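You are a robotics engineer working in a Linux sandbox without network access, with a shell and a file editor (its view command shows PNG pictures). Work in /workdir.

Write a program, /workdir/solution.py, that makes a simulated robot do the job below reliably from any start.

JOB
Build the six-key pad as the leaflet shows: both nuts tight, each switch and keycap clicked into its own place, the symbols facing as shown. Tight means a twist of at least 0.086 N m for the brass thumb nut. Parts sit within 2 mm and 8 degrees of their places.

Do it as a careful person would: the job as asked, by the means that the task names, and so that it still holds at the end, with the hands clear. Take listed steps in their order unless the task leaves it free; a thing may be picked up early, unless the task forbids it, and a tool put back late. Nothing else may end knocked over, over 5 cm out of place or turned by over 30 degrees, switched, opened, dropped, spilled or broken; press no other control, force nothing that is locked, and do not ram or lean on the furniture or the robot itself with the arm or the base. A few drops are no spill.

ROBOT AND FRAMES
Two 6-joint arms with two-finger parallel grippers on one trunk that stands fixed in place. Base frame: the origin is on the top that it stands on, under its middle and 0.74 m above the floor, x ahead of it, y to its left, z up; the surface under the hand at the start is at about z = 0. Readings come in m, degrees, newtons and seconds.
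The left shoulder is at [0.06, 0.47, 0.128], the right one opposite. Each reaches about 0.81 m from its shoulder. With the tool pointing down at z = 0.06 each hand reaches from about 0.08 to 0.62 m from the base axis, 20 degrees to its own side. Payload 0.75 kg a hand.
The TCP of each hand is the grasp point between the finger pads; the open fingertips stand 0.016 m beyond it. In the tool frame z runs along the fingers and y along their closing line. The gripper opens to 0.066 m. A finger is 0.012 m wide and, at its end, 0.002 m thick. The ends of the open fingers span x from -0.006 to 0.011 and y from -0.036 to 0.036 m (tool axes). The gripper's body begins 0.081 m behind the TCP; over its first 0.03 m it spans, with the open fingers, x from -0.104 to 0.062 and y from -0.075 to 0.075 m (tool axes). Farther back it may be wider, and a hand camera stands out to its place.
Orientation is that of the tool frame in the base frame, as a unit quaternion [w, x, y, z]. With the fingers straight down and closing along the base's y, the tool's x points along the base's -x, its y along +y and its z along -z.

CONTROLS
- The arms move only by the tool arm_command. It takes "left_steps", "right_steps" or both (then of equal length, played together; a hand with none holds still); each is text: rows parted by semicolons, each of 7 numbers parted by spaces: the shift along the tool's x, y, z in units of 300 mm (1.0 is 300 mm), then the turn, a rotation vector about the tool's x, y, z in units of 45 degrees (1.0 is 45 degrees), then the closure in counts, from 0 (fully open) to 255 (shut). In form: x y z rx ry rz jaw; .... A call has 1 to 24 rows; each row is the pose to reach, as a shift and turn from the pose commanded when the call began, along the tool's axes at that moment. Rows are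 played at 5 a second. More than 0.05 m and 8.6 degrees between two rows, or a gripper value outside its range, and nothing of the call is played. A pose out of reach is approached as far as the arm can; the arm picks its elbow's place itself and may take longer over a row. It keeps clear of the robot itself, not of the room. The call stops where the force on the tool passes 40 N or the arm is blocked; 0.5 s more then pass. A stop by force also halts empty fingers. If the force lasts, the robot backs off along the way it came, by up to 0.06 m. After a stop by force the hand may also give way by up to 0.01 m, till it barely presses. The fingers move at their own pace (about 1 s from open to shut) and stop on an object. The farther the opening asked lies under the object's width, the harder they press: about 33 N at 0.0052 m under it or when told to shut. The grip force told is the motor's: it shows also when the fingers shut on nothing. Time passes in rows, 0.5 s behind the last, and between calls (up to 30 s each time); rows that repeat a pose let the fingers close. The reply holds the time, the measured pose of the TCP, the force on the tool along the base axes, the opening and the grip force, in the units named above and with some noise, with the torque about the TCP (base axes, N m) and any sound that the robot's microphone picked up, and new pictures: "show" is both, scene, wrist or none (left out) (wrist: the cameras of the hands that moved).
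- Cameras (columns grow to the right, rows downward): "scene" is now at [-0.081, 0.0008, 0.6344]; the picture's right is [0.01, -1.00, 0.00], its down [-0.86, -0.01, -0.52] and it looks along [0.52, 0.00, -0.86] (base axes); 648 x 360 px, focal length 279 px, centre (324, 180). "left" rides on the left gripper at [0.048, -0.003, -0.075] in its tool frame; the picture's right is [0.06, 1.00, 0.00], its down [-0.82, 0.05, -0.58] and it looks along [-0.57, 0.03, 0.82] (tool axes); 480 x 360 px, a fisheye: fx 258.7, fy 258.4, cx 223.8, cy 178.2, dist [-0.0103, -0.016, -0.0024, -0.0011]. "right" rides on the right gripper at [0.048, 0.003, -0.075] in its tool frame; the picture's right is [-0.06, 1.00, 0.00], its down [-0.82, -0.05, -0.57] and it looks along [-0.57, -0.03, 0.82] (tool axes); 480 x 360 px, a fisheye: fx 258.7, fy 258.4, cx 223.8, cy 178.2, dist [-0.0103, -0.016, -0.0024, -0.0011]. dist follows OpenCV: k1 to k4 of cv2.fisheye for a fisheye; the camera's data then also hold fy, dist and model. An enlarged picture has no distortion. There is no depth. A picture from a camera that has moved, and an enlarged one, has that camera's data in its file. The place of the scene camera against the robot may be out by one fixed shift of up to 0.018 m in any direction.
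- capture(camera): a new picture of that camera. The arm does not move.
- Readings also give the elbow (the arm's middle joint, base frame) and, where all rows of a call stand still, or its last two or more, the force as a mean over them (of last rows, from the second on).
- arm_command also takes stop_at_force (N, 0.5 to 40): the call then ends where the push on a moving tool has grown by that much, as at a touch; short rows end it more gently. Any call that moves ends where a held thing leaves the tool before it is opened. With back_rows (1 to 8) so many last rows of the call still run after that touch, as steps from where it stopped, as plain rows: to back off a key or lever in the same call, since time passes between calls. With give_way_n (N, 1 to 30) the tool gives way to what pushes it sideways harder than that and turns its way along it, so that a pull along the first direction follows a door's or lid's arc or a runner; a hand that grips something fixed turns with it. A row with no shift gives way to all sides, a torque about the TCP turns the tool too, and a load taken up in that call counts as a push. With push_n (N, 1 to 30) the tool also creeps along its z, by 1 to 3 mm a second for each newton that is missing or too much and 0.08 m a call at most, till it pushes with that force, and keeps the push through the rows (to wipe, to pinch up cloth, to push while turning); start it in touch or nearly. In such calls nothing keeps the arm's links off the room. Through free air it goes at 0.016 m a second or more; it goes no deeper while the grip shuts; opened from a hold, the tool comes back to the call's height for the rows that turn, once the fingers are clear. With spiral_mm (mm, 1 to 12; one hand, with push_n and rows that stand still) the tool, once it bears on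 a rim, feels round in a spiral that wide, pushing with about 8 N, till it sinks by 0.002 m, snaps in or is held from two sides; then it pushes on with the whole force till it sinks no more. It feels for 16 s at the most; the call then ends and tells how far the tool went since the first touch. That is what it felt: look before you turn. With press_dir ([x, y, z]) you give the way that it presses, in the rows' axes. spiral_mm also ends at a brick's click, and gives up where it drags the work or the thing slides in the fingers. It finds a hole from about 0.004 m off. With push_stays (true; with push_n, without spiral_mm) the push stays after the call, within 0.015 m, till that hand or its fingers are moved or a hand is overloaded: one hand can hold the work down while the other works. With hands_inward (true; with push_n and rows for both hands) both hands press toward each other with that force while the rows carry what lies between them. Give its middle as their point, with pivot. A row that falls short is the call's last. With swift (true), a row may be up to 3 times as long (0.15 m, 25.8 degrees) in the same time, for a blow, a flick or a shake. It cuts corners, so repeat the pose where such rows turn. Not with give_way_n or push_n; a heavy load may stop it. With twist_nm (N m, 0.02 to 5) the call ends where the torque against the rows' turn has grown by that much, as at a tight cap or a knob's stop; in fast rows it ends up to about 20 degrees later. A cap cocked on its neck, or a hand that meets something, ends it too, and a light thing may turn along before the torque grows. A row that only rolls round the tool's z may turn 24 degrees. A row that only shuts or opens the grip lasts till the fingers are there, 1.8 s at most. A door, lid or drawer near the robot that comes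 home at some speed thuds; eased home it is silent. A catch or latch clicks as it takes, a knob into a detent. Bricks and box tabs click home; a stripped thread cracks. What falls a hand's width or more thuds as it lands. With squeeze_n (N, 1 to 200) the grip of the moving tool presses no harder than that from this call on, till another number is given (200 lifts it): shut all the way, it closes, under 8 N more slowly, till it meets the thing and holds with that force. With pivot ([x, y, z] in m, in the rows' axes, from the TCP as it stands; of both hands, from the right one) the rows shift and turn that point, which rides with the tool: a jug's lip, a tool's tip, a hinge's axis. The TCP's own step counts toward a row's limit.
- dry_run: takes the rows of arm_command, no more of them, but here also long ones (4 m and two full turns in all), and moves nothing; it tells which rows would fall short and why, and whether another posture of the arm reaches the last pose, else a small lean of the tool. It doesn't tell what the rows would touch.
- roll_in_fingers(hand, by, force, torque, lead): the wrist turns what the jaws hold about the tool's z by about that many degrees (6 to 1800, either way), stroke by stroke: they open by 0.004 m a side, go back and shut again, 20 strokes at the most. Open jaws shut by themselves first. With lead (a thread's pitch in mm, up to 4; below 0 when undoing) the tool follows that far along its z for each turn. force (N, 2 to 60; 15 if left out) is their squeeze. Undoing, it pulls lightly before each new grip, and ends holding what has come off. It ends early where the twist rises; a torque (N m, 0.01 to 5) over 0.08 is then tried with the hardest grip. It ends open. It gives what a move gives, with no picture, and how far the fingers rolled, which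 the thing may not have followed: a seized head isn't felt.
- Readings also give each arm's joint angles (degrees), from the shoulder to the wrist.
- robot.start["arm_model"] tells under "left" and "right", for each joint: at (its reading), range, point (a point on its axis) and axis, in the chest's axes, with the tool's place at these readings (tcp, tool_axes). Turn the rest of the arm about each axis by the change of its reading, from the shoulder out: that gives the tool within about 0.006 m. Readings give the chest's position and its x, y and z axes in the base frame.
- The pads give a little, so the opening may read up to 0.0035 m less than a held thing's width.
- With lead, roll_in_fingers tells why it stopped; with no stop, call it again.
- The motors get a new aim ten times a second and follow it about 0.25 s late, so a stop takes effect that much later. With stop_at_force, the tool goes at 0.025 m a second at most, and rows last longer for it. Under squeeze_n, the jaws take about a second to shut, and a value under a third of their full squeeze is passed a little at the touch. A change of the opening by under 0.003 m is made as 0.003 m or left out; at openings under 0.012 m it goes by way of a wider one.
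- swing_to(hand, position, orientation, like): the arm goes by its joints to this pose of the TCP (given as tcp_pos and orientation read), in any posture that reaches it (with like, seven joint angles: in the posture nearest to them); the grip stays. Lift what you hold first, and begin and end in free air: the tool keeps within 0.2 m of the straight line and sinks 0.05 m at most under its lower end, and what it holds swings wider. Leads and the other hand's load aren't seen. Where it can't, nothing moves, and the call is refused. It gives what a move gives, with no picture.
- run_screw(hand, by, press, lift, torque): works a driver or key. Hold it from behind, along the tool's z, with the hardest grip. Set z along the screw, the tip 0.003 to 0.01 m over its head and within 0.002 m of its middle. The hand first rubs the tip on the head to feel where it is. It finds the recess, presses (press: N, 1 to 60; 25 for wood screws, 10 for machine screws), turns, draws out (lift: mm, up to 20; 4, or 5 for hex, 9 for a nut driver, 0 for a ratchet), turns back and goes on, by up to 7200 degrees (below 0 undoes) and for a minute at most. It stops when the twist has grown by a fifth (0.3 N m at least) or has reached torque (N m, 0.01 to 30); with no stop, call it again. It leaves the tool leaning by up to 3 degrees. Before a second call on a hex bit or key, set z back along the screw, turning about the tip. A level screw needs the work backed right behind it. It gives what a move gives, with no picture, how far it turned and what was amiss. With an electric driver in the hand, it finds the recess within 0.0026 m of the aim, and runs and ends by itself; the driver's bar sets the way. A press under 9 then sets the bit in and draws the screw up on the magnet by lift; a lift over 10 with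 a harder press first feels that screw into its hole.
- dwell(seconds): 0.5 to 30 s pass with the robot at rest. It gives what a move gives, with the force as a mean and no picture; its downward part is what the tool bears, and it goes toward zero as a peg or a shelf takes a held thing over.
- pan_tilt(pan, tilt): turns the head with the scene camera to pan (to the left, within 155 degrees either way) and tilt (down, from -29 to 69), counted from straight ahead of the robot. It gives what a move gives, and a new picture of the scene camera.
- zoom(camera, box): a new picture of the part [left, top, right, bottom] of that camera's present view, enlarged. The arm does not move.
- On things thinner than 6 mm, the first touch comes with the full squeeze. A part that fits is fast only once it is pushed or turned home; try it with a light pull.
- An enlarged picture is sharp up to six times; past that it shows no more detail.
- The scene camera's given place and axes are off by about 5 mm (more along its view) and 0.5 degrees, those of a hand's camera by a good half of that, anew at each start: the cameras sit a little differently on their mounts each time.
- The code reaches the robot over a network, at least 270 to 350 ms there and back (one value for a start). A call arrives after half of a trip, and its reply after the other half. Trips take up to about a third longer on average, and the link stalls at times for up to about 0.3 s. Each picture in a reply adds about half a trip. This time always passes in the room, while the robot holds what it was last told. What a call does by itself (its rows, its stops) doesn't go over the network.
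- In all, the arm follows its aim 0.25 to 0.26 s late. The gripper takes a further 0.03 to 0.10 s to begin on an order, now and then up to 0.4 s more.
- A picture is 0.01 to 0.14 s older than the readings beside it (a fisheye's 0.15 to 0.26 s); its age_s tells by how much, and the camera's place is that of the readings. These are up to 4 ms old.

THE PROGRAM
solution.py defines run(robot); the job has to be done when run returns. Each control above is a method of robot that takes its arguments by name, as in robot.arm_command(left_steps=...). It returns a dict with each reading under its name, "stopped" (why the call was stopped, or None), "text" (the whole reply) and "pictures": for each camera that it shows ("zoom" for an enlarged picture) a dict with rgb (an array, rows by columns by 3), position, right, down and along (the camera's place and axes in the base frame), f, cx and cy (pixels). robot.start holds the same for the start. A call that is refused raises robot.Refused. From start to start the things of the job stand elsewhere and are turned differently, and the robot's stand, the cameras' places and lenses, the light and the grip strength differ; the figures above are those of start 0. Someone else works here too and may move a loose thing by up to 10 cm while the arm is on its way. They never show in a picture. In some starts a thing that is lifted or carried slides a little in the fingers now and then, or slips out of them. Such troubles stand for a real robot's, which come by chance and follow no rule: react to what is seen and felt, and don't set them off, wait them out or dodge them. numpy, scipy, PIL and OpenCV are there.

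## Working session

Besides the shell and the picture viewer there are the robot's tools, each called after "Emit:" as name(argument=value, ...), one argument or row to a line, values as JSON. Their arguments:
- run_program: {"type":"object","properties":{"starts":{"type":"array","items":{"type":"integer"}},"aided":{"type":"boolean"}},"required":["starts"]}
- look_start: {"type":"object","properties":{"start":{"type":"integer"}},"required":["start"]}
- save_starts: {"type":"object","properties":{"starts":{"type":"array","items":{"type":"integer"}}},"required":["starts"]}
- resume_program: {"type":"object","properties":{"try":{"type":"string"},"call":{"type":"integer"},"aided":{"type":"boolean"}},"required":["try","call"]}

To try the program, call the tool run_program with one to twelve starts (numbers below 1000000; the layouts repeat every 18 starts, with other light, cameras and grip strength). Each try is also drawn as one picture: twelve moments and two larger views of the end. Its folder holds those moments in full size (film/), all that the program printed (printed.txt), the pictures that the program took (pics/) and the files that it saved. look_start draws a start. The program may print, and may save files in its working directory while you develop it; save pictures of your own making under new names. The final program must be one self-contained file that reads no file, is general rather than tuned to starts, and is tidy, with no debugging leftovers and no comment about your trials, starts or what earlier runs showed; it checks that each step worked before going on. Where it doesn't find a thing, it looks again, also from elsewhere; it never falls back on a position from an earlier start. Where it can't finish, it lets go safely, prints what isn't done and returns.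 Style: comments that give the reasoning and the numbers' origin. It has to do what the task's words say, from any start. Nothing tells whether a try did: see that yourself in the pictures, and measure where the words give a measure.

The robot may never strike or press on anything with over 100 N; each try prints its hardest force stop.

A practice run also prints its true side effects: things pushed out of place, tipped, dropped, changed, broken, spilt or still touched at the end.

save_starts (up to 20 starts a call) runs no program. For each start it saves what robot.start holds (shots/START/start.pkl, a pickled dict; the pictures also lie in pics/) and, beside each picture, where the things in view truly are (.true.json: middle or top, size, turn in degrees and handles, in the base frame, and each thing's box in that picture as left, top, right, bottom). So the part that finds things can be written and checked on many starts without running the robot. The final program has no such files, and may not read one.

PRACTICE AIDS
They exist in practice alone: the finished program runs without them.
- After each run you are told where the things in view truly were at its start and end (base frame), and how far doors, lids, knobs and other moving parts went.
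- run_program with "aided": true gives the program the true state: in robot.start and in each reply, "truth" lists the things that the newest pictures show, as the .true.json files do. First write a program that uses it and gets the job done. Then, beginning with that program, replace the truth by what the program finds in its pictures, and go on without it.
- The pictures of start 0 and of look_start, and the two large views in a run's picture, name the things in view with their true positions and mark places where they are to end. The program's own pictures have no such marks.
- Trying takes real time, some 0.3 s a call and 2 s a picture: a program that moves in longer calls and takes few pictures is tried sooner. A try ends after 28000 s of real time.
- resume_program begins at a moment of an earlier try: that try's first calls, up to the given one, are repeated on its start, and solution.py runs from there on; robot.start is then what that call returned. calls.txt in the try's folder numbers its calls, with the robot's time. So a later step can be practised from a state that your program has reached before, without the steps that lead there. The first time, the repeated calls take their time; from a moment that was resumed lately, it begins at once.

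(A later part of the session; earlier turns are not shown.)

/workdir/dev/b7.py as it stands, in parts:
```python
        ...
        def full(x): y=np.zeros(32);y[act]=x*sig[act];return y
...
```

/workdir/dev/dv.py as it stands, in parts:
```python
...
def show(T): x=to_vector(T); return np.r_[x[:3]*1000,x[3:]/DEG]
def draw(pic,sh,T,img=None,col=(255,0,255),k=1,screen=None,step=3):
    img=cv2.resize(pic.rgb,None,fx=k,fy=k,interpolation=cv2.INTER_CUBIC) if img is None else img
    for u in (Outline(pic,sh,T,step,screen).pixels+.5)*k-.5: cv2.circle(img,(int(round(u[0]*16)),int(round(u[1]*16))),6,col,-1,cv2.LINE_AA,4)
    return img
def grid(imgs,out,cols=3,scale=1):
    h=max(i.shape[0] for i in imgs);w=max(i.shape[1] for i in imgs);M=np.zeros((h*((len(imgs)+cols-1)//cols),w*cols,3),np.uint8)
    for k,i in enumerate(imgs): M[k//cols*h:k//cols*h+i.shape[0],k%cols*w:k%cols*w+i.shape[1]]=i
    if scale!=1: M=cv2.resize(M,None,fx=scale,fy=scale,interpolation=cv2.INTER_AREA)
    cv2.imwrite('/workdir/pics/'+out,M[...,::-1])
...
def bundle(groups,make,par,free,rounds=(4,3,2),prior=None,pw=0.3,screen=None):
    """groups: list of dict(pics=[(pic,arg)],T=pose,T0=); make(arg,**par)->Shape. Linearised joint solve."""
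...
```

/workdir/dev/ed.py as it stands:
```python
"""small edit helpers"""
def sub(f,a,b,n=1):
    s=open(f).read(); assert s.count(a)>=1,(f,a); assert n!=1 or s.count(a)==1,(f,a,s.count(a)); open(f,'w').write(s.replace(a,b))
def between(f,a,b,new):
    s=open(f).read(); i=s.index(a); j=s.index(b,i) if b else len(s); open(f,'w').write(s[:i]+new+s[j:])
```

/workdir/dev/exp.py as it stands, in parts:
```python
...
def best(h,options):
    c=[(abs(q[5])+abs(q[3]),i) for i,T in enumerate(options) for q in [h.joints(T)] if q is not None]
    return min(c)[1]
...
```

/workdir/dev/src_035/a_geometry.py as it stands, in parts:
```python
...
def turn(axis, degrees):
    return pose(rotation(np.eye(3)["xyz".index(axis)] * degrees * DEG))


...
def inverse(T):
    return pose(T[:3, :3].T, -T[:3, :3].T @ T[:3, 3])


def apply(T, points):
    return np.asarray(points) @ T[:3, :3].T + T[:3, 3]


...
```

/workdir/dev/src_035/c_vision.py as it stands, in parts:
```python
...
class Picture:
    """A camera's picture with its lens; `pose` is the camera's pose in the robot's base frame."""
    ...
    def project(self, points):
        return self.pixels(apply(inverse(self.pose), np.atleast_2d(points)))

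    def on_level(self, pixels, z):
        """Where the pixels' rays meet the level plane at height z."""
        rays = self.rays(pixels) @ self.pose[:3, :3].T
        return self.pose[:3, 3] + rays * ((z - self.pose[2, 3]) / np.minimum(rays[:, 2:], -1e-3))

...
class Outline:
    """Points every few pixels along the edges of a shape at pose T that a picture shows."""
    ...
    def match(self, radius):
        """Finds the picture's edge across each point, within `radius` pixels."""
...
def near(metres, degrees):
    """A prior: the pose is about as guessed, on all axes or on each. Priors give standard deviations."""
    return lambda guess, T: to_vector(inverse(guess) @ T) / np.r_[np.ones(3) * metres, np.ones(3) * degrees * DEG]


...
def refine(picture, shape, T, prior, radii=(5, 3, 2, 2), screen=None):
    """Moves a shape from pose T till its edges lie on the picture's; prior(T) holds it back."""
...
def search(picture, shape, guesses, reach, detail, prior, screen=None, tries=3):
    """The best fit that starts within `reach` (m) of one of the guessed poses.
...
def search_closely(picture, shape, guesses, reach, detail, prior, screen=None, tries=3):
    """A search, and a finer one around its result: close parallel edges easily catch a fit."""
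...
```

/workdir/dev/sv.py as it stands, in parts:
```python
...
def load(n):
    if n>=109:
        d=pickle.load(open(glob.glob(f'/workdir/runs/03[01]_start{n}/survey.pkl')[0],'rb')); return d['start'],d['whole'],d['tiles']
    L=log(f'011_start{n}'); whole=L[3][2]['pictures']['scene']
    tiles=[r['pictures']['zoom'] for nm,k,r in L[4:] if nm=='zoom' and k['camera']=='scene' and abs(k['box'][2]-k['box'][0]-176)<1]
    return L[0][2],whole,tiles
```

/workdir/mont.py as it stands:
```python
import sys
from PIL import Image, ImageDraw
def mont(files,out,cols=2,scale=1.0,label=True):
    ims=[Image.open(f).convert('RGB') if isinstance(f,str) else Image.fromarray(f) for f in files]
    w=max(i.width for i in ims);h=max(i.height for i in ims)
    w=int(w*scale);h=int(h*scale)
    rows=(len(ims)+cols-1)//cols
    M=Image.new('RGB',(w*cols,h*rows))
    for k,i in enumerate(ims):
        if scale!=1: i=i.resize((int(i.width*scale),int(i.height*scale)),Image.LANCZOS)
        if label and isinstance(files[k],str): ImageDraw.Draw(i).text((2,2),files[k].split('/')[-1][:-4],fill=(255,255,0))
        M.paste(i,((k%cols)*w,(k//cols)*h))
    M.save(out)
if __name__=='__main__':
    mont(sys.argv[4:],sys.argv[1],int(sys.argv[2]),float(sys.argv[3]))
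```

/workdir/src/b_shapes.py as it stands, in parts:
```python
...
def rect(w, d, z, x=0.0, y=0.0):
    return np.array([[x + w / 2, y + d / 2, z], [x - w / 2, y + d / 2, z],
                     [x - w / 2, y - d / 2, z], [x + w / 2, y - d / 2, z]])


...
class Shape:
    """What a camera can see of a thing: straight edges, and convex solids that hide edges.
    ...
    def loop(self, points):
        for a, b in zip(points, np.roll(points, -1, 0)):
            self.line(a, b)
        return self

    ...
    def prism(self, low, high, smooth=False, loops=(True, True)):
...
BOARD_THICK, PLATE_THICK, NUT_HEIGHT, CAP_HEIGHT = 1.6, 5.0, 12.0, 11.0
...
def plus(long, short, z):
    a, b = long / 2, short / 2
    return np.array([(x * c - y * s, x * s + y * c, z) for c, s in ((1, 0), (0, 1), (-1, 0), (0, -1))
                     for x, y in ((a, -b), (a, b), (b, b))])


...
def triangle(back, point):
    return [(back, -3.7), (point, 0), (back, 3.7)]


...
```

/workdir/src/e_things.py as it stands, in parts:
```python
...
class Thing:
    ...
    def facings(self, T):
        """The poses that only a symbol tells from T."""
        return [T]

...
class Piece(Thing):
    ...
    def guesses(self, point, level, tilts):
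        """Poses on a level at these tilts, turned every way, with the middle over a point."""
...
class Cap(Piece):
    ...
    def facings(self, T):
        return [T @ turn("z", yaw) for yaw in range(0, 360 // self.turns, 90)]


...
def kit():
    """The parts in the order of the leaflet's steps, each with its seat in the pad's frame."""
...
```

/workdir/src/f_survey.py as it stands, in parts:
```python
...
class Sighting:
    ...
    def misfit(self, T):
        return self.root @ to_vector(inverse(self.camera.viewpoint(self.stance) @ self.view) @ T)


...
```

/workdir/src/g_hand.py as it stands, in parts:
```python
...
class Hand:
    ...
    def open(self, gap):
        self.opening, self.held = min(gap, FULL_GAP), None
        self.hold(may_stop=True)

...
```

```bash
cd /workdir; grep -h "out of reach" runs/036_start*/trace.txt | cut -c1-260 | sed 's/^\[[^]]*\] *//' | sort | uniq -c | sort -rn | head; grep -n "travel" runs/036_start100/trace.txt | tail -5;  R=runs/036_start; python mont.py pics/m1.png 4 0.72 ${R}113/ov/096.jpg ${R}113/ov/097.jpg ${R}113/ov/098.jpg ${R}106/ov/064.jpg ${R}106/ov/068.jpg ${R}106/ov/100.jpg ${R}117/ov/003.jpg ${R}117/ov/094.jpg ${R}117/ov/097.jpg ${R}117/ov/106.jpg ${R}114/ov/061.jpg ${R}114/ov/112.jpg
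```

```text
      1 * arm_command ["left hand out of reach, approached as far as the arm can: row 8 (row 8: the arm would meet the robot's body; short by 0.003 m and 0.0 degrees)"]
      1 * arm_command ["left hand out of reach, approached as far as the arm can: row 3 (row 3: the arm would meet the robot's body; short by 0.003 m and 0.0 degrees)"]
      1 * arm_command ["left hand out of reach, approached as far as the arm can: row 17 (row 17: the arm would meet the robot's body; short by 0.027 m and 0.0 degrees)"]
417:[ 860 1264.4]   travel left [179.53 402.21  33.89] [ 56. -23. 145. -20.  76. -40.]
423:[ 885 1305.6]   travel left [300.   451.01 190.  ] [  6. -21. 109.  -3.  93.   0.]
427:[ 896 1319.5]   travel left [121.9  339.22  35.57] [ 66. -36. 149.  -4.  66. -44.]
430:[ 899 1323.9]   travel left [121.92 339.97  35.96] [ 65. -36. 149.  -3.  67. -45.]
433:[ 902 1328.3]   travel left [122.14 340.12  36.19] [ 65. -36. 149.  -3.  67. -46.]
```

View /workdir/pics/m1.png

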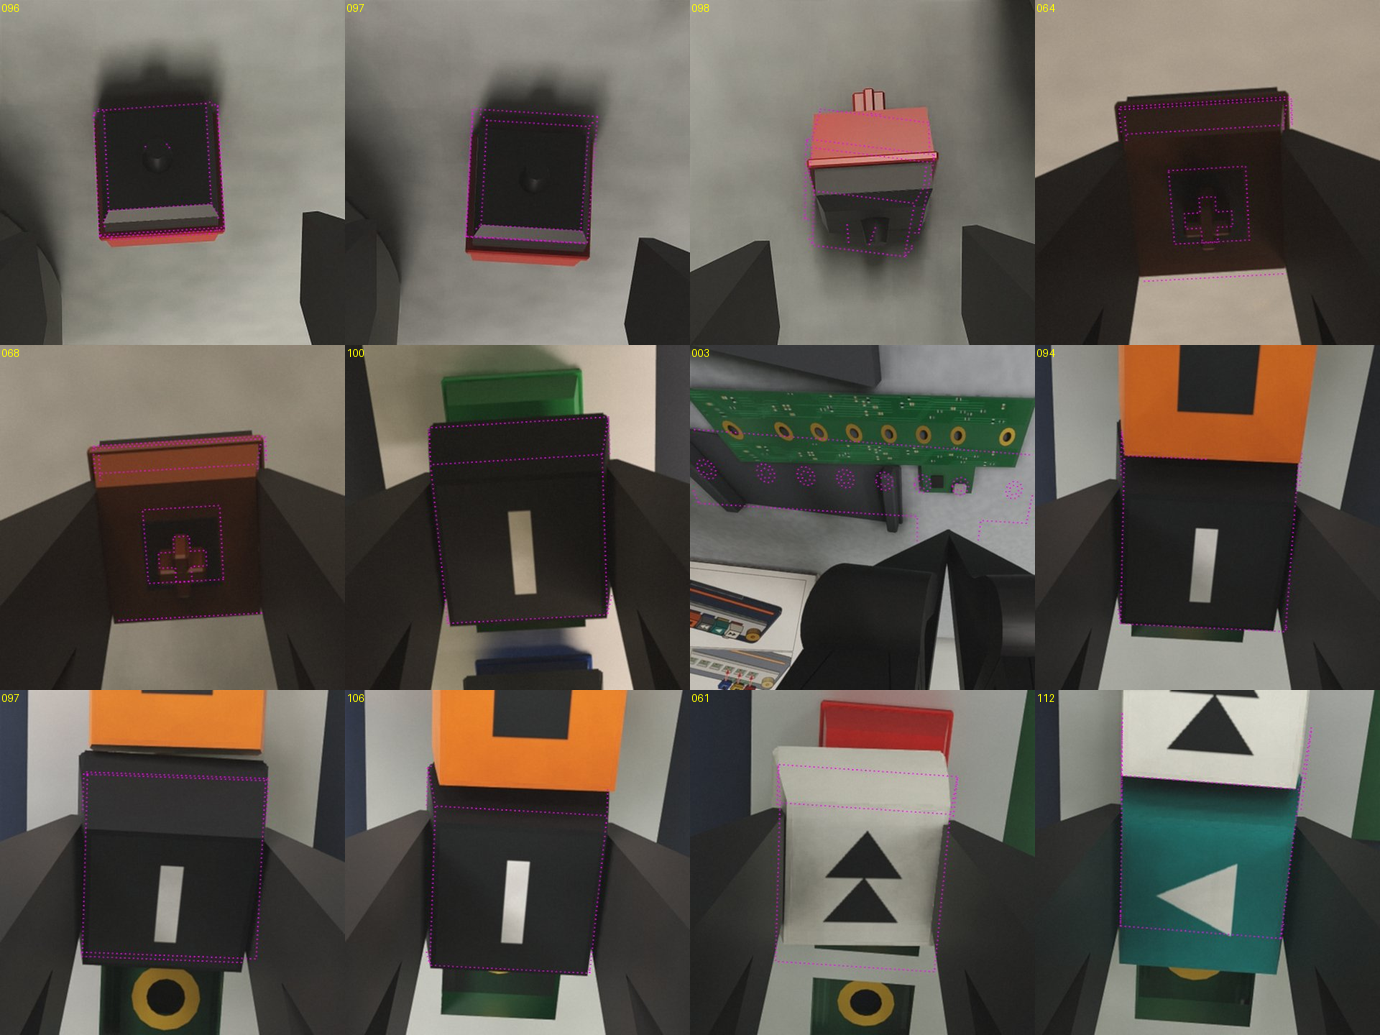

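```bash
cd /workdir; cp -r src dev/src_036
cat > dev/c1.py <<'EOF'
"""collect close looks at loose caps: fit the blank, rectify the top"""
from dv import *
from e_things import *
import re
def loadpic(f):
    d=json.load(open(f[:-4]+'.json')); d['rgb']=cv2.imread(f)[...,::-1].copy(); return Picture(d)
out=[]
for d in sorted(glob.glob('/workdir/runs/036_start*')):
    name=''
    for l in open(d+'/trace.txt'):
        if '=====' in l: name=l.split('===== ')[1].split(' cpu')[0]
        if 'keycap' in name and ' loose ' in l:
            n=int(l[1:5]); fs=glob.glob(d+'/pics/%03d_zoom.png'%n)
            if not fs: print('no',n,d); continue
            pic=loadpic(fs[0]); cap=[p for p in kit() if p.name==name][0]
            pt=pic.on_level([pic.width/2,pic.height/2],5.5*MM)[0]
            fit=search_closely(pic,cap.blank,[T for z in (-5,0,5) for T in cap.guesses(pic.on_level([240,240],(z+5.5)*MM)[0],z*MM,(0,))],12*MM,.7*MM,near(8*MM,5),None,5)
            print(d[-3:],n,name,'%.2f'%fit.share); out.append((name,pic,fit.pose,fit.share))
pickle.dump(out,open('caps.pkl','wb'))
EOF
ls runs/036_start108/pics | sed -n 30,40p; cd dev; OMP_NUM_THREADS=1 python c1.py | tail -70 | tr '\n' ';'
```

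```text
020_zoom.png
024_zoom.json
024_zoom.png
028_zoom.json
028_zoom.png
032_zoom.json
032_zoom.png
036_zoom.json
036_zoom.png
041_zoom.json
041_zoom.png
no 290 /workdir/runs/036_start101;no 293 /workdir/runs/036_start101;no 414 /workdir/runs/036_start101;no 417 /workdir/runs/036_start101;no 552 /workdir/runs/036_start101;no 555 /workdir/runs/036_start101;101 689 black keycap 0.64;no 692 /workdir/runs/036_start101;no 815 /workdir/runs/036_start101;no 818 /workdir/runs/036_start101;106 246 grey keycap 0.51;106 249 grey keycap 0.54;no 525 /workdir/runs/036_start106;no 528 /workdir/runs/036_start106;106 574 black keycap 0.75;106 577 black keycap 0.84;no 728 /workdir/runs/036_start106;no 731 /workdir/runs/036_start106;no 343 /workdir/runs/036_start108;no 346 /workdir/runs/036_start108;108 463 teal keycap 0.59;no 467 /workdir/runs/036_start108;no 471 /workdir/runs/036_start108;no 474 /workdir/runs/036_start108;no 622 /workdir/runs/036_start108;no 625 /workdir/runs/036_start108;108 661 grey keycap 0.53;no 664 /workdir/runs/036_start108;no 782 /workdir/runs/036_start108;no 785 /workdir/runs/036_start108;114 332 white keycap 0.51;no 335 /workdir/runs/036_start114;no 374 /workdir/runs/036_start114;114 377 white keycap 0.76;no 496 /workdir/runs/036_start114;no 499 /workdir/runs/036_start114;no 526 /workdir/runs/036_start114;no 529 /workdir/runs/036_start114;no 659 /workdir/runs/036_start114;no 662 /workdir/runs/036_start114;no 665 /workdir/runs/036_start114;114 668 teal keycap 0.56;no 793 /workdir/runs/036_start114;no 796 /workdir/runs/036_start114;no 337 /workdir/runs/036_start117;no 340 /workdir/runs/036_start117;no 457 /workdir/runs/036_start117;no 460 /workdir/runs/036_start117;no 533 /workdir/runs/036_start117;117 536 black keycap 0.56;
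```

```bash
cd /workdir/runs; ls 036_start101/pics/*.png | sed 's/.*\///' | awk -F_ '$1>280 && $1<315' | tr '\n' ' '; sed -n 286,296p 036_start101/calls.txt; ls 036_start101/pics/*.png | wc -l; grep -c "zoom\|capture" 036_start101/calls.txt; df -h /workdir | tail -1; du -sh /workdir/runs
```

```text
283_zoom.png 286_zoom.png 297_zoom.png 300_zoom.png 301_zoom.png 304_zoom.png 305_zoom.png 314_zoom.png 286 471.7 s arm_command
287 477.4 s arm_command
288 479.9 s arm_command
289 481.3 s dwell
290 481.7 s zoom
291 483.8 s arm_command
292 485.3 s dwell
293 485.7 s zoom
294 487.9 s arm_command
295 489.3 s dwell
296 490.5 s arm_command
199
195
/dev/vda        252G  4.8G   77G   6% /
3.1G	/workdir/runs
```

```bash
cd /workdir/dev; cat > rp.py <<'EOF'
"""pictures of a run by call number"""
from dv import *
from e_things import *
def loadpic(f):
    d=json.load(open(f[:-4]+'.json')); d['rgb']=cv2.imread(f)[...,::-1].copy(); return Picture(d)
def picmap(d):
    calls=[int(l.split()[0]) for l in open(d+'/calls.txt') if l.split()[-1] in('zoom','capture','pan_tilt')]
    fs=sorted(glob.glob(d+'/pics/*.png'),key=lambda f:int(os.path.basename(f).split('_')[0]))[3:]
    return dict(zip(calls,fs))
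EOF
python - <<'EOF'
import re
s=open('c1.py').read()
s=s.replace("from dv import *\nfrom e_things import *","from rp import *")
s=re.sub(r"def loadpic.*?\nout=","out=",s,flags=re.S)
s=s.replace("    name=''\n","    name=''; M=picmap(d)\n").replace("fs=glob.glob(d+'/pics/%03d_zoom.png'%n)","fs=[M[n]]")
open('c1.py','w').write(s)
EOF
OMP_NUM_THREADS=1 python c1.py | tail -70 | tr '\n' ';'
```

```text
101 290 teal keycap 0.81;101 293 teal keycap 0.75;101 414 grey keycap 0.83;101 417 grey keycap 0.84;101 552 orange keycap 0.95;101 555 orange keycap 0.83;101 689 black keycap 0.74;101 692 black keycap 0.74;101 815 pink keycap 0.95;101 818 pink keycap 0.85;106 246 grey keycap 0.67;106 249 grey keycap 0.70;106 525 black keycap 0.75;106 528 black keycap 0.84;106 574 black keycap 0.77;106 577 black keycap 0.83;106 728 pink keycap 0.80;106 731 pink keycap 0.86;108 343 white keycap 0.93;108 346 white keycap 0.89;108 463 teal keycap 0.84;108 467 teal keycap 0.83;108 471 teal keycap 0.83;108 474 teal keycap 0.85;108 622 grey keycap 0.91;108 625 grey keycap 0.75;108 661 grey keycap 0.68;108 664 grey keycap 0.65;108 782 orange keycap 0.82;108 785 orange keycap 0.71;114 332 white keycap 0.78;114 335 white keycap 0.76;114 374 white keycap 0.83;114 377 white keycap 0.70;114 496 teal keycap 0.77;114 499 teal keycap 0.81;114 526 teal keycap 0.74;114 529 teal keycap 0.69;114 659 teal keycap 0.81;114 662 teal keycap 0.93;114 665 teal keycap 0.80;114 668 teal keycap 0.83;114 793 grey keycap 0.64;114 796 grey keycap 0.57;117 337 orange keycap 0.68;117 340 orange keycap 0.85;117 457 black keycap 0.84;117 460 black keycap 0.82;117 533 black keycap 0.80;117 536 black keycap 0.80;
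```

```bash
cd /workdir/dev; cat > c2.py <<'EOF'
from rp import *
import collections
D=pickle.load(open('caps.pkl','rb')); K=16; N=18*K
g=(np.arange(N)+.5)/K-9; X,Y=np.meshgrid(g,-g); P=np.c_[X.ravel(),Y.ravel(),np.full(N*N,CAP_HEIGHT)]*MM
def mask(name):
    m=np.zeros((N,N),np.float32)
    for o in SYMBOLS[name]: cv2.fillPoly(m,[np.round((np.array(o)[:,:2]*(1,-1)+9)*K-.5).astype(np.int32)],1)
    return m
ims=[];cnt=collections.Counter()
for name,pic,T,sh in D:
    n=name.split()[0]; best=None; cs=[]
    for yaw in range(0,360,90):
        im=cv2.remap(pic.rgb,pic.project(apply(T@turn('z',yaw),P)).reshape(N,N,2).astype(np.float32),None,cv2.INTER_LINEAR)
        s=slice(3*K,15*K); c=abs(np.corrcoef(im.mean(2)[s,s].ravel(),mask(n)[s,s].ravel())[0,1]); cs.append(c)
        if best is None or c>best[0]: best=c,im
    print(n,np.round(sorted(cs)[::-1],2),end='; ')
    if cnt[n]<4 and sh>.74:
        cnt[n]+=1; im=best[1].copy()
        for o in SYMBOLS[n]+[rect(15.5,15.5,0)]: cv2.polylines(im,[np.round((np.array(o)[:,:2]*(1,-1)+9)*K-.5).astype(np.int32)],True,(255,0,255),1)
        ims.append((n,im))
grid([i for _,i in sorted(ims,key=lambda x:x[0])],'m1.png',8,.66)
EOF
python c2.py
```

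```text
teal [0.97 0.62 0.61 0.54]; teal [0.93 0.6  0.58 0.5 ]; grey [0.96 0.36 0.24 0.22]; grey [0.96 0.35 0.24 0.21]; orange [0.93 0.93 0.93 0.93]; orange [0.98 0.98 0.98 0.98]; black [0.96 0.94 0.12 0.12]; black [0.94 0.94 0.14 0.14]; pink [0.93 0.93 0.92 0.92]; pink [0.91 0.9  0.89 0.89]; grey [0.97 0.37 0.23 0.2 ]; grey [0.96 0.36 0.24 0.18]; black [0.98 0.98 0.13 0.13]; black [0.98 0.97 0.13 0.13]; black [0.98 0.98 0.14 0.14]; black [0.98 0.97 0.1  0.1 ]; pink [0.96 0.96 0.96 0.95]; pink [0.94 0.94 0.93 0.93]; white [0.96 0.36 0.19 0.18]; white [0.95 0.38 0.22 0.18]; teal [0.94 0.64 0.61 0.56]; teal [0.98 0.63 0.62 0.56]; teal [0.95 0.64 0.62 0.56]; teal [0.94 0.63 0.6  0.54]; grey [0.98 0.36 0.21 0.2 ]; grey [0.97 0.35 0.2  0.2 ]; grey [0.98 0.36 0.21 0.2 ]; grey [0.98 0.34 0.22 0.22]; orange [0.98 0.98 0.98 0.98]; orange [0.96 0.96 0.96 0.96]; white [0.98 0.34 0.22 0.2 ]; white [0.95 0.37 0.26 0.21]; white [0.96 0.34 0.25 0.23]; white [0.96 0.33 0.26 0.24]; teal [0.96 0.64 0.61 0.57]; teal [0.97 0.58 0.57 0.54]; teal [0.96 0.64 0.63 0.56]; teal [0.92 0.64 0.64 0.57]; teal [0.96 0.63 0.62 0.56]; teal [0.95 0.65 0.63 0.58]; teal [0.96 0.63 0.61 0.56]; teal [0.95 0.64 0.64 0.58]; grey [0.97 0.37 0.2  0.19]; grey [0.97 0.35 0.2  0.2 ]; orange [0.98 0.98 0.98 0.98]; orange [0.98 0.98 0.98 0.98]; black [0.98 0.98 0.13 0.13]; black [0.98 0.98 0.13 0.13]; black [0.98 0.98 0.13 0.13]; black [0.99 0.98 0.13 0.13]; 
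```

View /workdir/pics/m1.png

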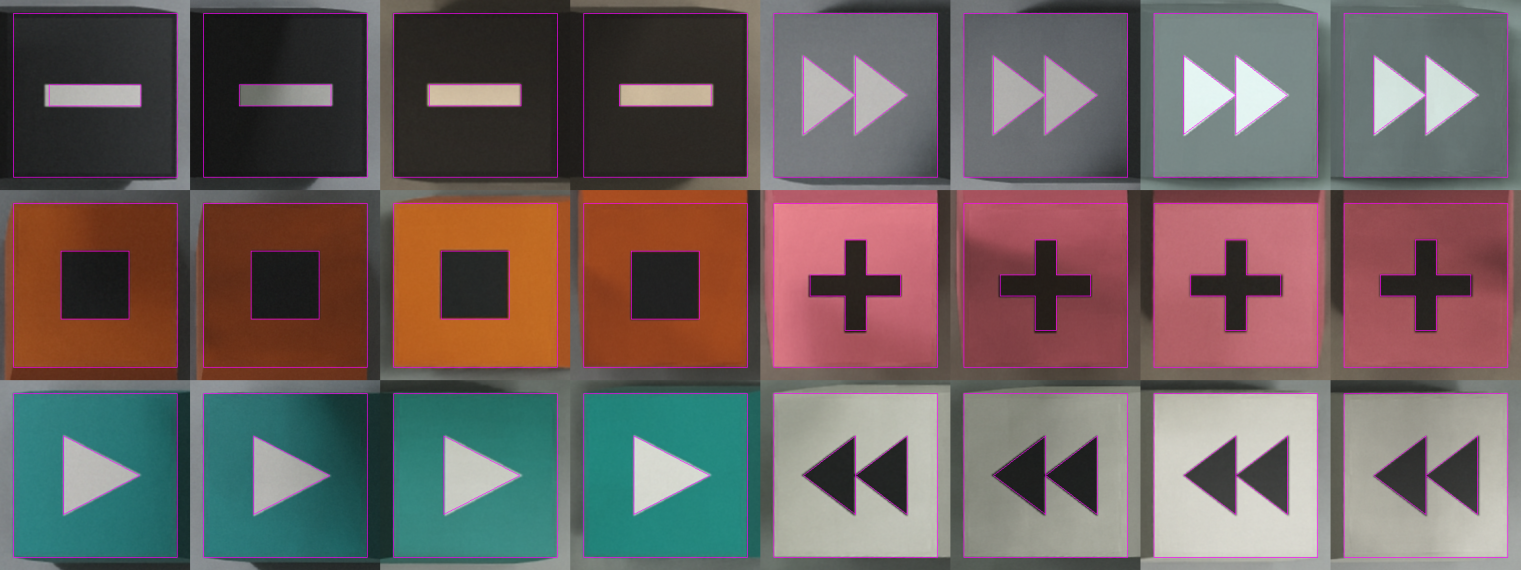

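```bash
cd /workdir/dev; cat > c3.py <<'EOF'
from rp import *
D=pickle.load(open('caps.pkl','rb')); P={p.name:p for p in kit()}
for name,pic,T,sh in D:
    if name[:4] in('teal','grey'):
        p=P[name]; print(name[:4],[ '%.2f/%d'%(f.share,f.count) for f in [refine(pic,p.shape,F,partial(near(.3*MM,1),F),(4,2)) for F in p.facings(T)]])
print(P['teal keycap'].shape.edges[-3:,:6]*1e3)
EOF
python c3.py
```

```text
teal ['0.78/316', '0.69/316', '0.68/317', '0.68/317']
teal ['0.72/406', '0.64/407', '0.64/407', '0.64/407']
grey ['0.64/346', '0.65/347', '0.64/346', '0.77/346']
grey ['0.64/457', '0.65/460', '0.65/457', '0.77/458']
grey ['0.51/347', '0.53/348', '0.51/347', '0.70/347']
grey ['0.54/465', '0.54/468', '0.53/465', '0.67/466']
teal ['0.70/318', '0.71/318', '0.71/319', '0.71/318']
teal ['0.71/317', '0.72/317', '0.78/317', '0.70/317']
teal ['0.71/317', '0.71/316', '0.70/316', '0.69/317']
teal ['0.72/416', '0.73/417', '0.71/417', '0.72/417']
grey ['0.86/345', '0.70/345', '0.76/344', '0.69/344']
grey ['0.69/481', '0.58/479', '0.63/480', '0.58/479']
grey ['0.51/313', '0.72/313', '0.51/312', '0.57/314']
grey ['0.51/455', '0.65/456', '0.51/454', '0.55/457']
teal ['0.67/314', '0.66/313', '0.76/314', '0.66/313']
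teal ['0.69/407', '0.68/407', '0.76/407', '0.68/407']
teal ['0.64/317', '0.63/317', '0.65/317', '0.68/318']
teal ['0.59/402', '0.60/401', '0.60/402', '0.58/402']
teal ['0.70/317', '0.70/315', '0.76/316', '0.70/316']
teal ['0.79/316', '0.81/315', '0.80/315', '0.80/315']
teal ['0.68/317', '0.69/317', '0.78/316', '0.69/316']
teal ['0.71/408', '0.71/409', '0.70/409', '0.69/409']
grey ['0.50/350', '0.55/350', '0.49/350', '0.62/351']
grey ['0.44/448', '0.49/449', '0.43/448', '0.59/451']
[[-3.  -3.7 11.   4.2  0.  11. ]
 [ 4.2  0.  11.  -3.   3.7 11. ]
 [-3.   3.7 11.  -3.  -3.7 11. ]]
```

```bash
cd /workdir/dev; cat > c4.py <<'EOF'
from rp import *
D=pickle.load(open('caps.pkl','rb'))
K=8; N=12*K; g=(np.arange(N)+.5)/K-6; X,Y=np.meshgrid(g,g); P=np.c_[X.ravel(),Y.ravel(),np.full(N*N,CAP_HEIGHT)]*MM
def mask(name):
    m=np.zeros((N,N),np.float32)
    for o in SYMBOLS[name]: cv2.fillPoly(m,[np.round((np.array(o)[:,:2]+6)*K-.5).astype(np.int32)],1)
    return m
def make(n,base,top,h,tb,tp,tw,db,dp,dw,dm,sq,ml,mw,pl,pw,sz):
    s=Shape().prism(rect(base,base,0),rect(top,top,h))
    tri=lambda b,p,w:[(b,-w),(p,0),(b,w)]
    S={'teal':[tri(tb,tp,tw)],'grey':[tri(-db,dm,dw),tri(dm,dp,dw)],'white':[tri(db,-dm,dw),tri(-dm,-dp,dw)],'orange':[rect(sq,sq,0)],'black':[rect(ml,mw,0)],'pink':[plus(pl,pw,0)]}[n]
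    for o in S: s.loop(np.c_[np.array(o)[:,:2],np.full(len(o),h+sz)])
    return s
G=[]
for name,pic,T,sh in D:
    n=name.split()[0]
    cs=[abs(np.corrcoef(cv2.remap(pic.rgb,pic.project(apply(T@turn('z',y),P)).reshape(N,N,2).astype(np.float32),None,cv2.INTER_LINEAR).mean(2).ravel(),mask(n).ravel())[0,1]) for y in range(0,360,90)]
    G.append(dict(pics=[(pic,n)],T=T@turn('z',90*int(np.argmax(cs)))))
par=dict(base=18,top=15.5,h=11,tb=-3,tp=4.2,tw=3.7,db=4.9,dp=4.9,dw=3.7,dm=0,sq=6.4,ml=8.7,mw=2,pl=8.6,pw=2,sz=0)
par=bundle(G,make,par,[k for k in par if k!='base'],rounds=(5,4,3,2))
pickle.dump((G,par),open('caps2.pkl','wb'))
grid([draw(g['pics'][0][0],make(g['pics'][0][1],**par),g['T'],step=6) for g in G[1::8]],'m1.png',4,.8)
EOF
OMP_NUM_THREADS=1 python c4.py
```

```text
{'top': (15.67, 0.01), 'h': (11.14, 0.01), 'tb': (-2.97, 0.01), 'tp': (4.48, 0.02), 'tw': (3.85, 0.01), 'db': (5.01, 0.01), 'dp': (5.05, 0.01), 'dw': (3.89, 0.01), 'dm': (-0.04, 0.01), 'sq': (6.51, 0.01), 'ml': (8.89, 0.02), 'mw': (2.1, 0.01), 'pl': (8.84, 0.03), 'pw': (2.08, 0.01), 'sz': (0.12, 0.01)} share [0.67 0.83 0.87 0.96]
```

View /workdir/pics/m1.png

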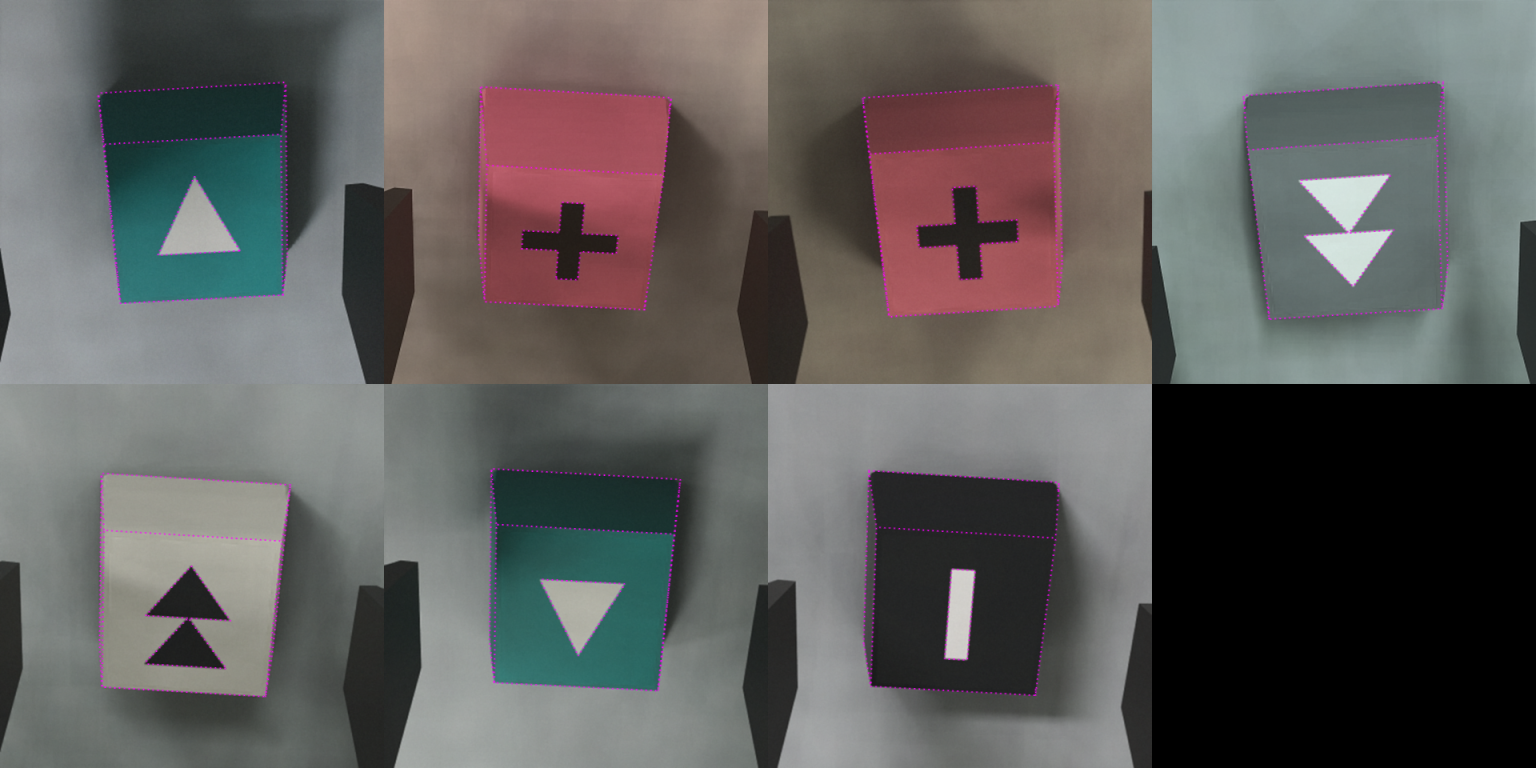

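```bash
cd /workdir/dev; python - <<'EOF'
from ed import *
f='/workdir/src/b_shapes.py'
between(f,'def triangle','def tray_shape','''def triangle(back, point):
    return np.array([(back, -3.83, 0), (point, 0, 0), (back, 3.83, 0)])


def cap_shape(symbol=()):
    s = Shape().prism(rect(17.8, 17.8, 0), rect(15.5, 15.5, CAP_HEIGHT))
    for outline in symbol:
        s.loop(outline + (0, 0, CAP_HEIGHT + 0.1))
    return s


SYMBOLS = {"white": [triangle(4.97, 0), triangle(0, -4.97)],
           "teal": [triangle(-2.94, 4.43)],
           "grey": [triangle(-4.97, 0), triangle(0, 4.97)],
           "orange": [rect(6.44, 6.44, 0)],
           "black": [rect(8.8, 2.08, 0)],
           "pink": [plus(8.8, 2.08, 0)]}


''')
EOF
cat > l1.py <<'EOF'
from rp import *
import re
rows=[]
for d in sorted(glob.glob('/workdir/runs/036_start*')):
    name=''; L=open(d+'/trace.txt').read().split('\n')
    for i,l in enumerate(L):
        if '=====' in l: name=l.split('===== ')[1].split(' cpu')[0]
        m=re.search(r'LOW ov(\d+) (\S+)',l)
        if m:
            kind=L[i+1][13:].split()[0]; kind=kind if kind!='PRINT' else L[i+1].split(': ')[1][:22]
            rows.append((d,int(m[1]),name,kind,m[2]))
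pickle.dump(rows,open('lows.pkl','wb'))
import collections
C=collections.defaultdict(list)
for d,n,name,kind,s in rows: C[name,kind].append('%s:%d=%s'%(d[-3:],n,s[:4]))
for k,v in C.items(): print(k,' '.join(v))
EOF
python l1.py
```

```text
('brown switch', 'held') 100:70=0.56 101:96=0.54 106:60=0.66 106:65=0.54 117:43=0.68 117:46=0.67
('green switch', 'held') 101:122=0.65 106:82=0.68 106:83=0.68
('black keycap', 'held') 101:128=0.62 101:133=0.65 106:97=0.66 106:98=0.67 106:101=0.58 106:104=0.59 106:107=0.62 106:110=0.54 117:90=0.62 117:94=0.62
('purple switch', 'held') 101:143=0.67 101:148=0.68 106:117=0.56 106:125=0.63
('purple switch', 'pad') 101:152=0.68 106:136=0.67
('right thumb nut', 'whole') 102:79=NONE 102:86=NONE 102:95=NONE 102:102=NONE 102:109=NONE 102:116=NONE 102:123=NONE
('right thumb nut', 'the pad does not show ') 102:80=NONE 102:87=NONE 102:96=NONE 102:103=NONE 102:110=NONE 102:117=NONE 102:124=NONE
('circuit board', 'whole') 104:5=0.64
('circuit board', 'the pad does not show ') 104:6=NONE
('red switch', 'held') 104:108=0.67
('blue switch', 'held') 106:31=0.64 106:34=0.66 106:37=0.68 106:39=0.64
('grey keycap', 'loose') 106:43=0.68 108:129=0.68 108:130=0.65 114:144=0.64 114:145=0.57
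('brown switch', 'loose') 106:59=0.65 114:155=0.68 114:156=0.67
('brown switch', 'it does not show betwe') 106:64=NONE 106:68=NONE
('brown switch', 'settle') 106:69=NONE
('black keycap', 'it does not show betwe') 106:100=NONE 117:97=NONE 117:106=NONE
('red switch', 'loose') 106:158=0.65 113:97=0.55
('left thumb nut', 'whole') 107:32=NONE 107:39=NONE 107:48=NONE 107:57=NONE 107:66=NONE 107:75=NONE 107:84=NONE
('left thumb nut', 'the pad does not show ') 107:33=NONE 107:40=NONE 107:49=NONE 107:58=NONE 107:67=NONE 107:76=NONE 107:85=NONE
('teal keycap', 'held') 108:100=0.64 114:100=0.61 114:108=0.59 114:112=0.67 114:116=0.65
('orange keycap', 'held') 108:162=0.66 108:164=0.59 108:172=0.59
('red switch', 'it is not where it was') 113:98=NONE 113:99=NONE 113:100=NONE
('white keycap', 'it does not show betwe') 114:61=NONE
('grey keycap', 'seated') 114:154=0.64
('circuit board', 'it does not show betwe') 117:3=NONE
('purple switch', 'loose') 117:108=0.65
```

```bash
cd /workdir/dev; cat > l2.py <<'EOF'
from rp import *
def low(s,n): return pickle.load(open('/workdir/runs/036_start%d/ov/%03d.pkl'%(s,n),'rb'))
def diag(pic,sh,T,screen):
    im=(255*(pic.rgb/255.)**.5).astype(np.uint8); o=Outline(pic,sh,T,6,screen); o.match(2); m,_=o.misfit(T)
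    for u,w,e in zip(o.pixels,o.weights,m): cv2.circle(im,(int(round(u[0]*16)),int(round(u[1]*16))),14,(255,0,0) if abs(e)>1 or w==0 else (0,255,0) if w>.4 else (255,255,0),-1,cv2.LINE_AA,4)
    return im
if __name__=='__main__':
  ims=[]
  for s,n in ((106,64),(106,68),(106,69),(101,96),(100,70),(106,117)):
    pic,sh,st,screen=low(s,n)
    f=search_closely(pic,sh,st[0][0],3*MM,.7*MM,near(3*MM,8),screen)
    g=np.linalg.norm(pic.smooth[:,1:]-pic.smooth[:,:-1],axis=2)*4/np.sqrt(pic.smooth[:,1:].mean(2)+8)
    print(s,n,'%.2f'%f.share,show(inverse(st[0][0][1])@f.pose),np.percentile(g,[25,50,75,90]))
    ims.append(diag(pic,sh,f.pose,screen))
  grid(ims,'m1.png',3)
EOF
python l2.py
```

```text
106 64 0.43 [ 1.05  0.28  1.08 -0.38 -2.13  0.56] [0.14 0.23 0.4  0.67]
106 68 0.50 [ 1.81 -0.7  -2.06 -2.74 -3.13 -0.51] [0.15 0.25 0.41 0.7 ]
106 69 0.45 [ 1.78 -0.73 -2.08 -2.83 -2.96 -0.55] [0.15 0.25 0.41 0.71]
101 96 0.43 [-1.85 -0.72  2.71 -2.12  3.1  -1.24] [0.14 0.24 0.41 0.91]
100 70 0.56 [ 0.51  0.03 -0.15  0.16  0.39  0.13] [0.21 0.36 0.6  0.99]
106 117 0.56 [-1.63  0.28 -0.93  0.03 -0.15  0.09] [0.15 0.25 0.41 0.7 ]
```

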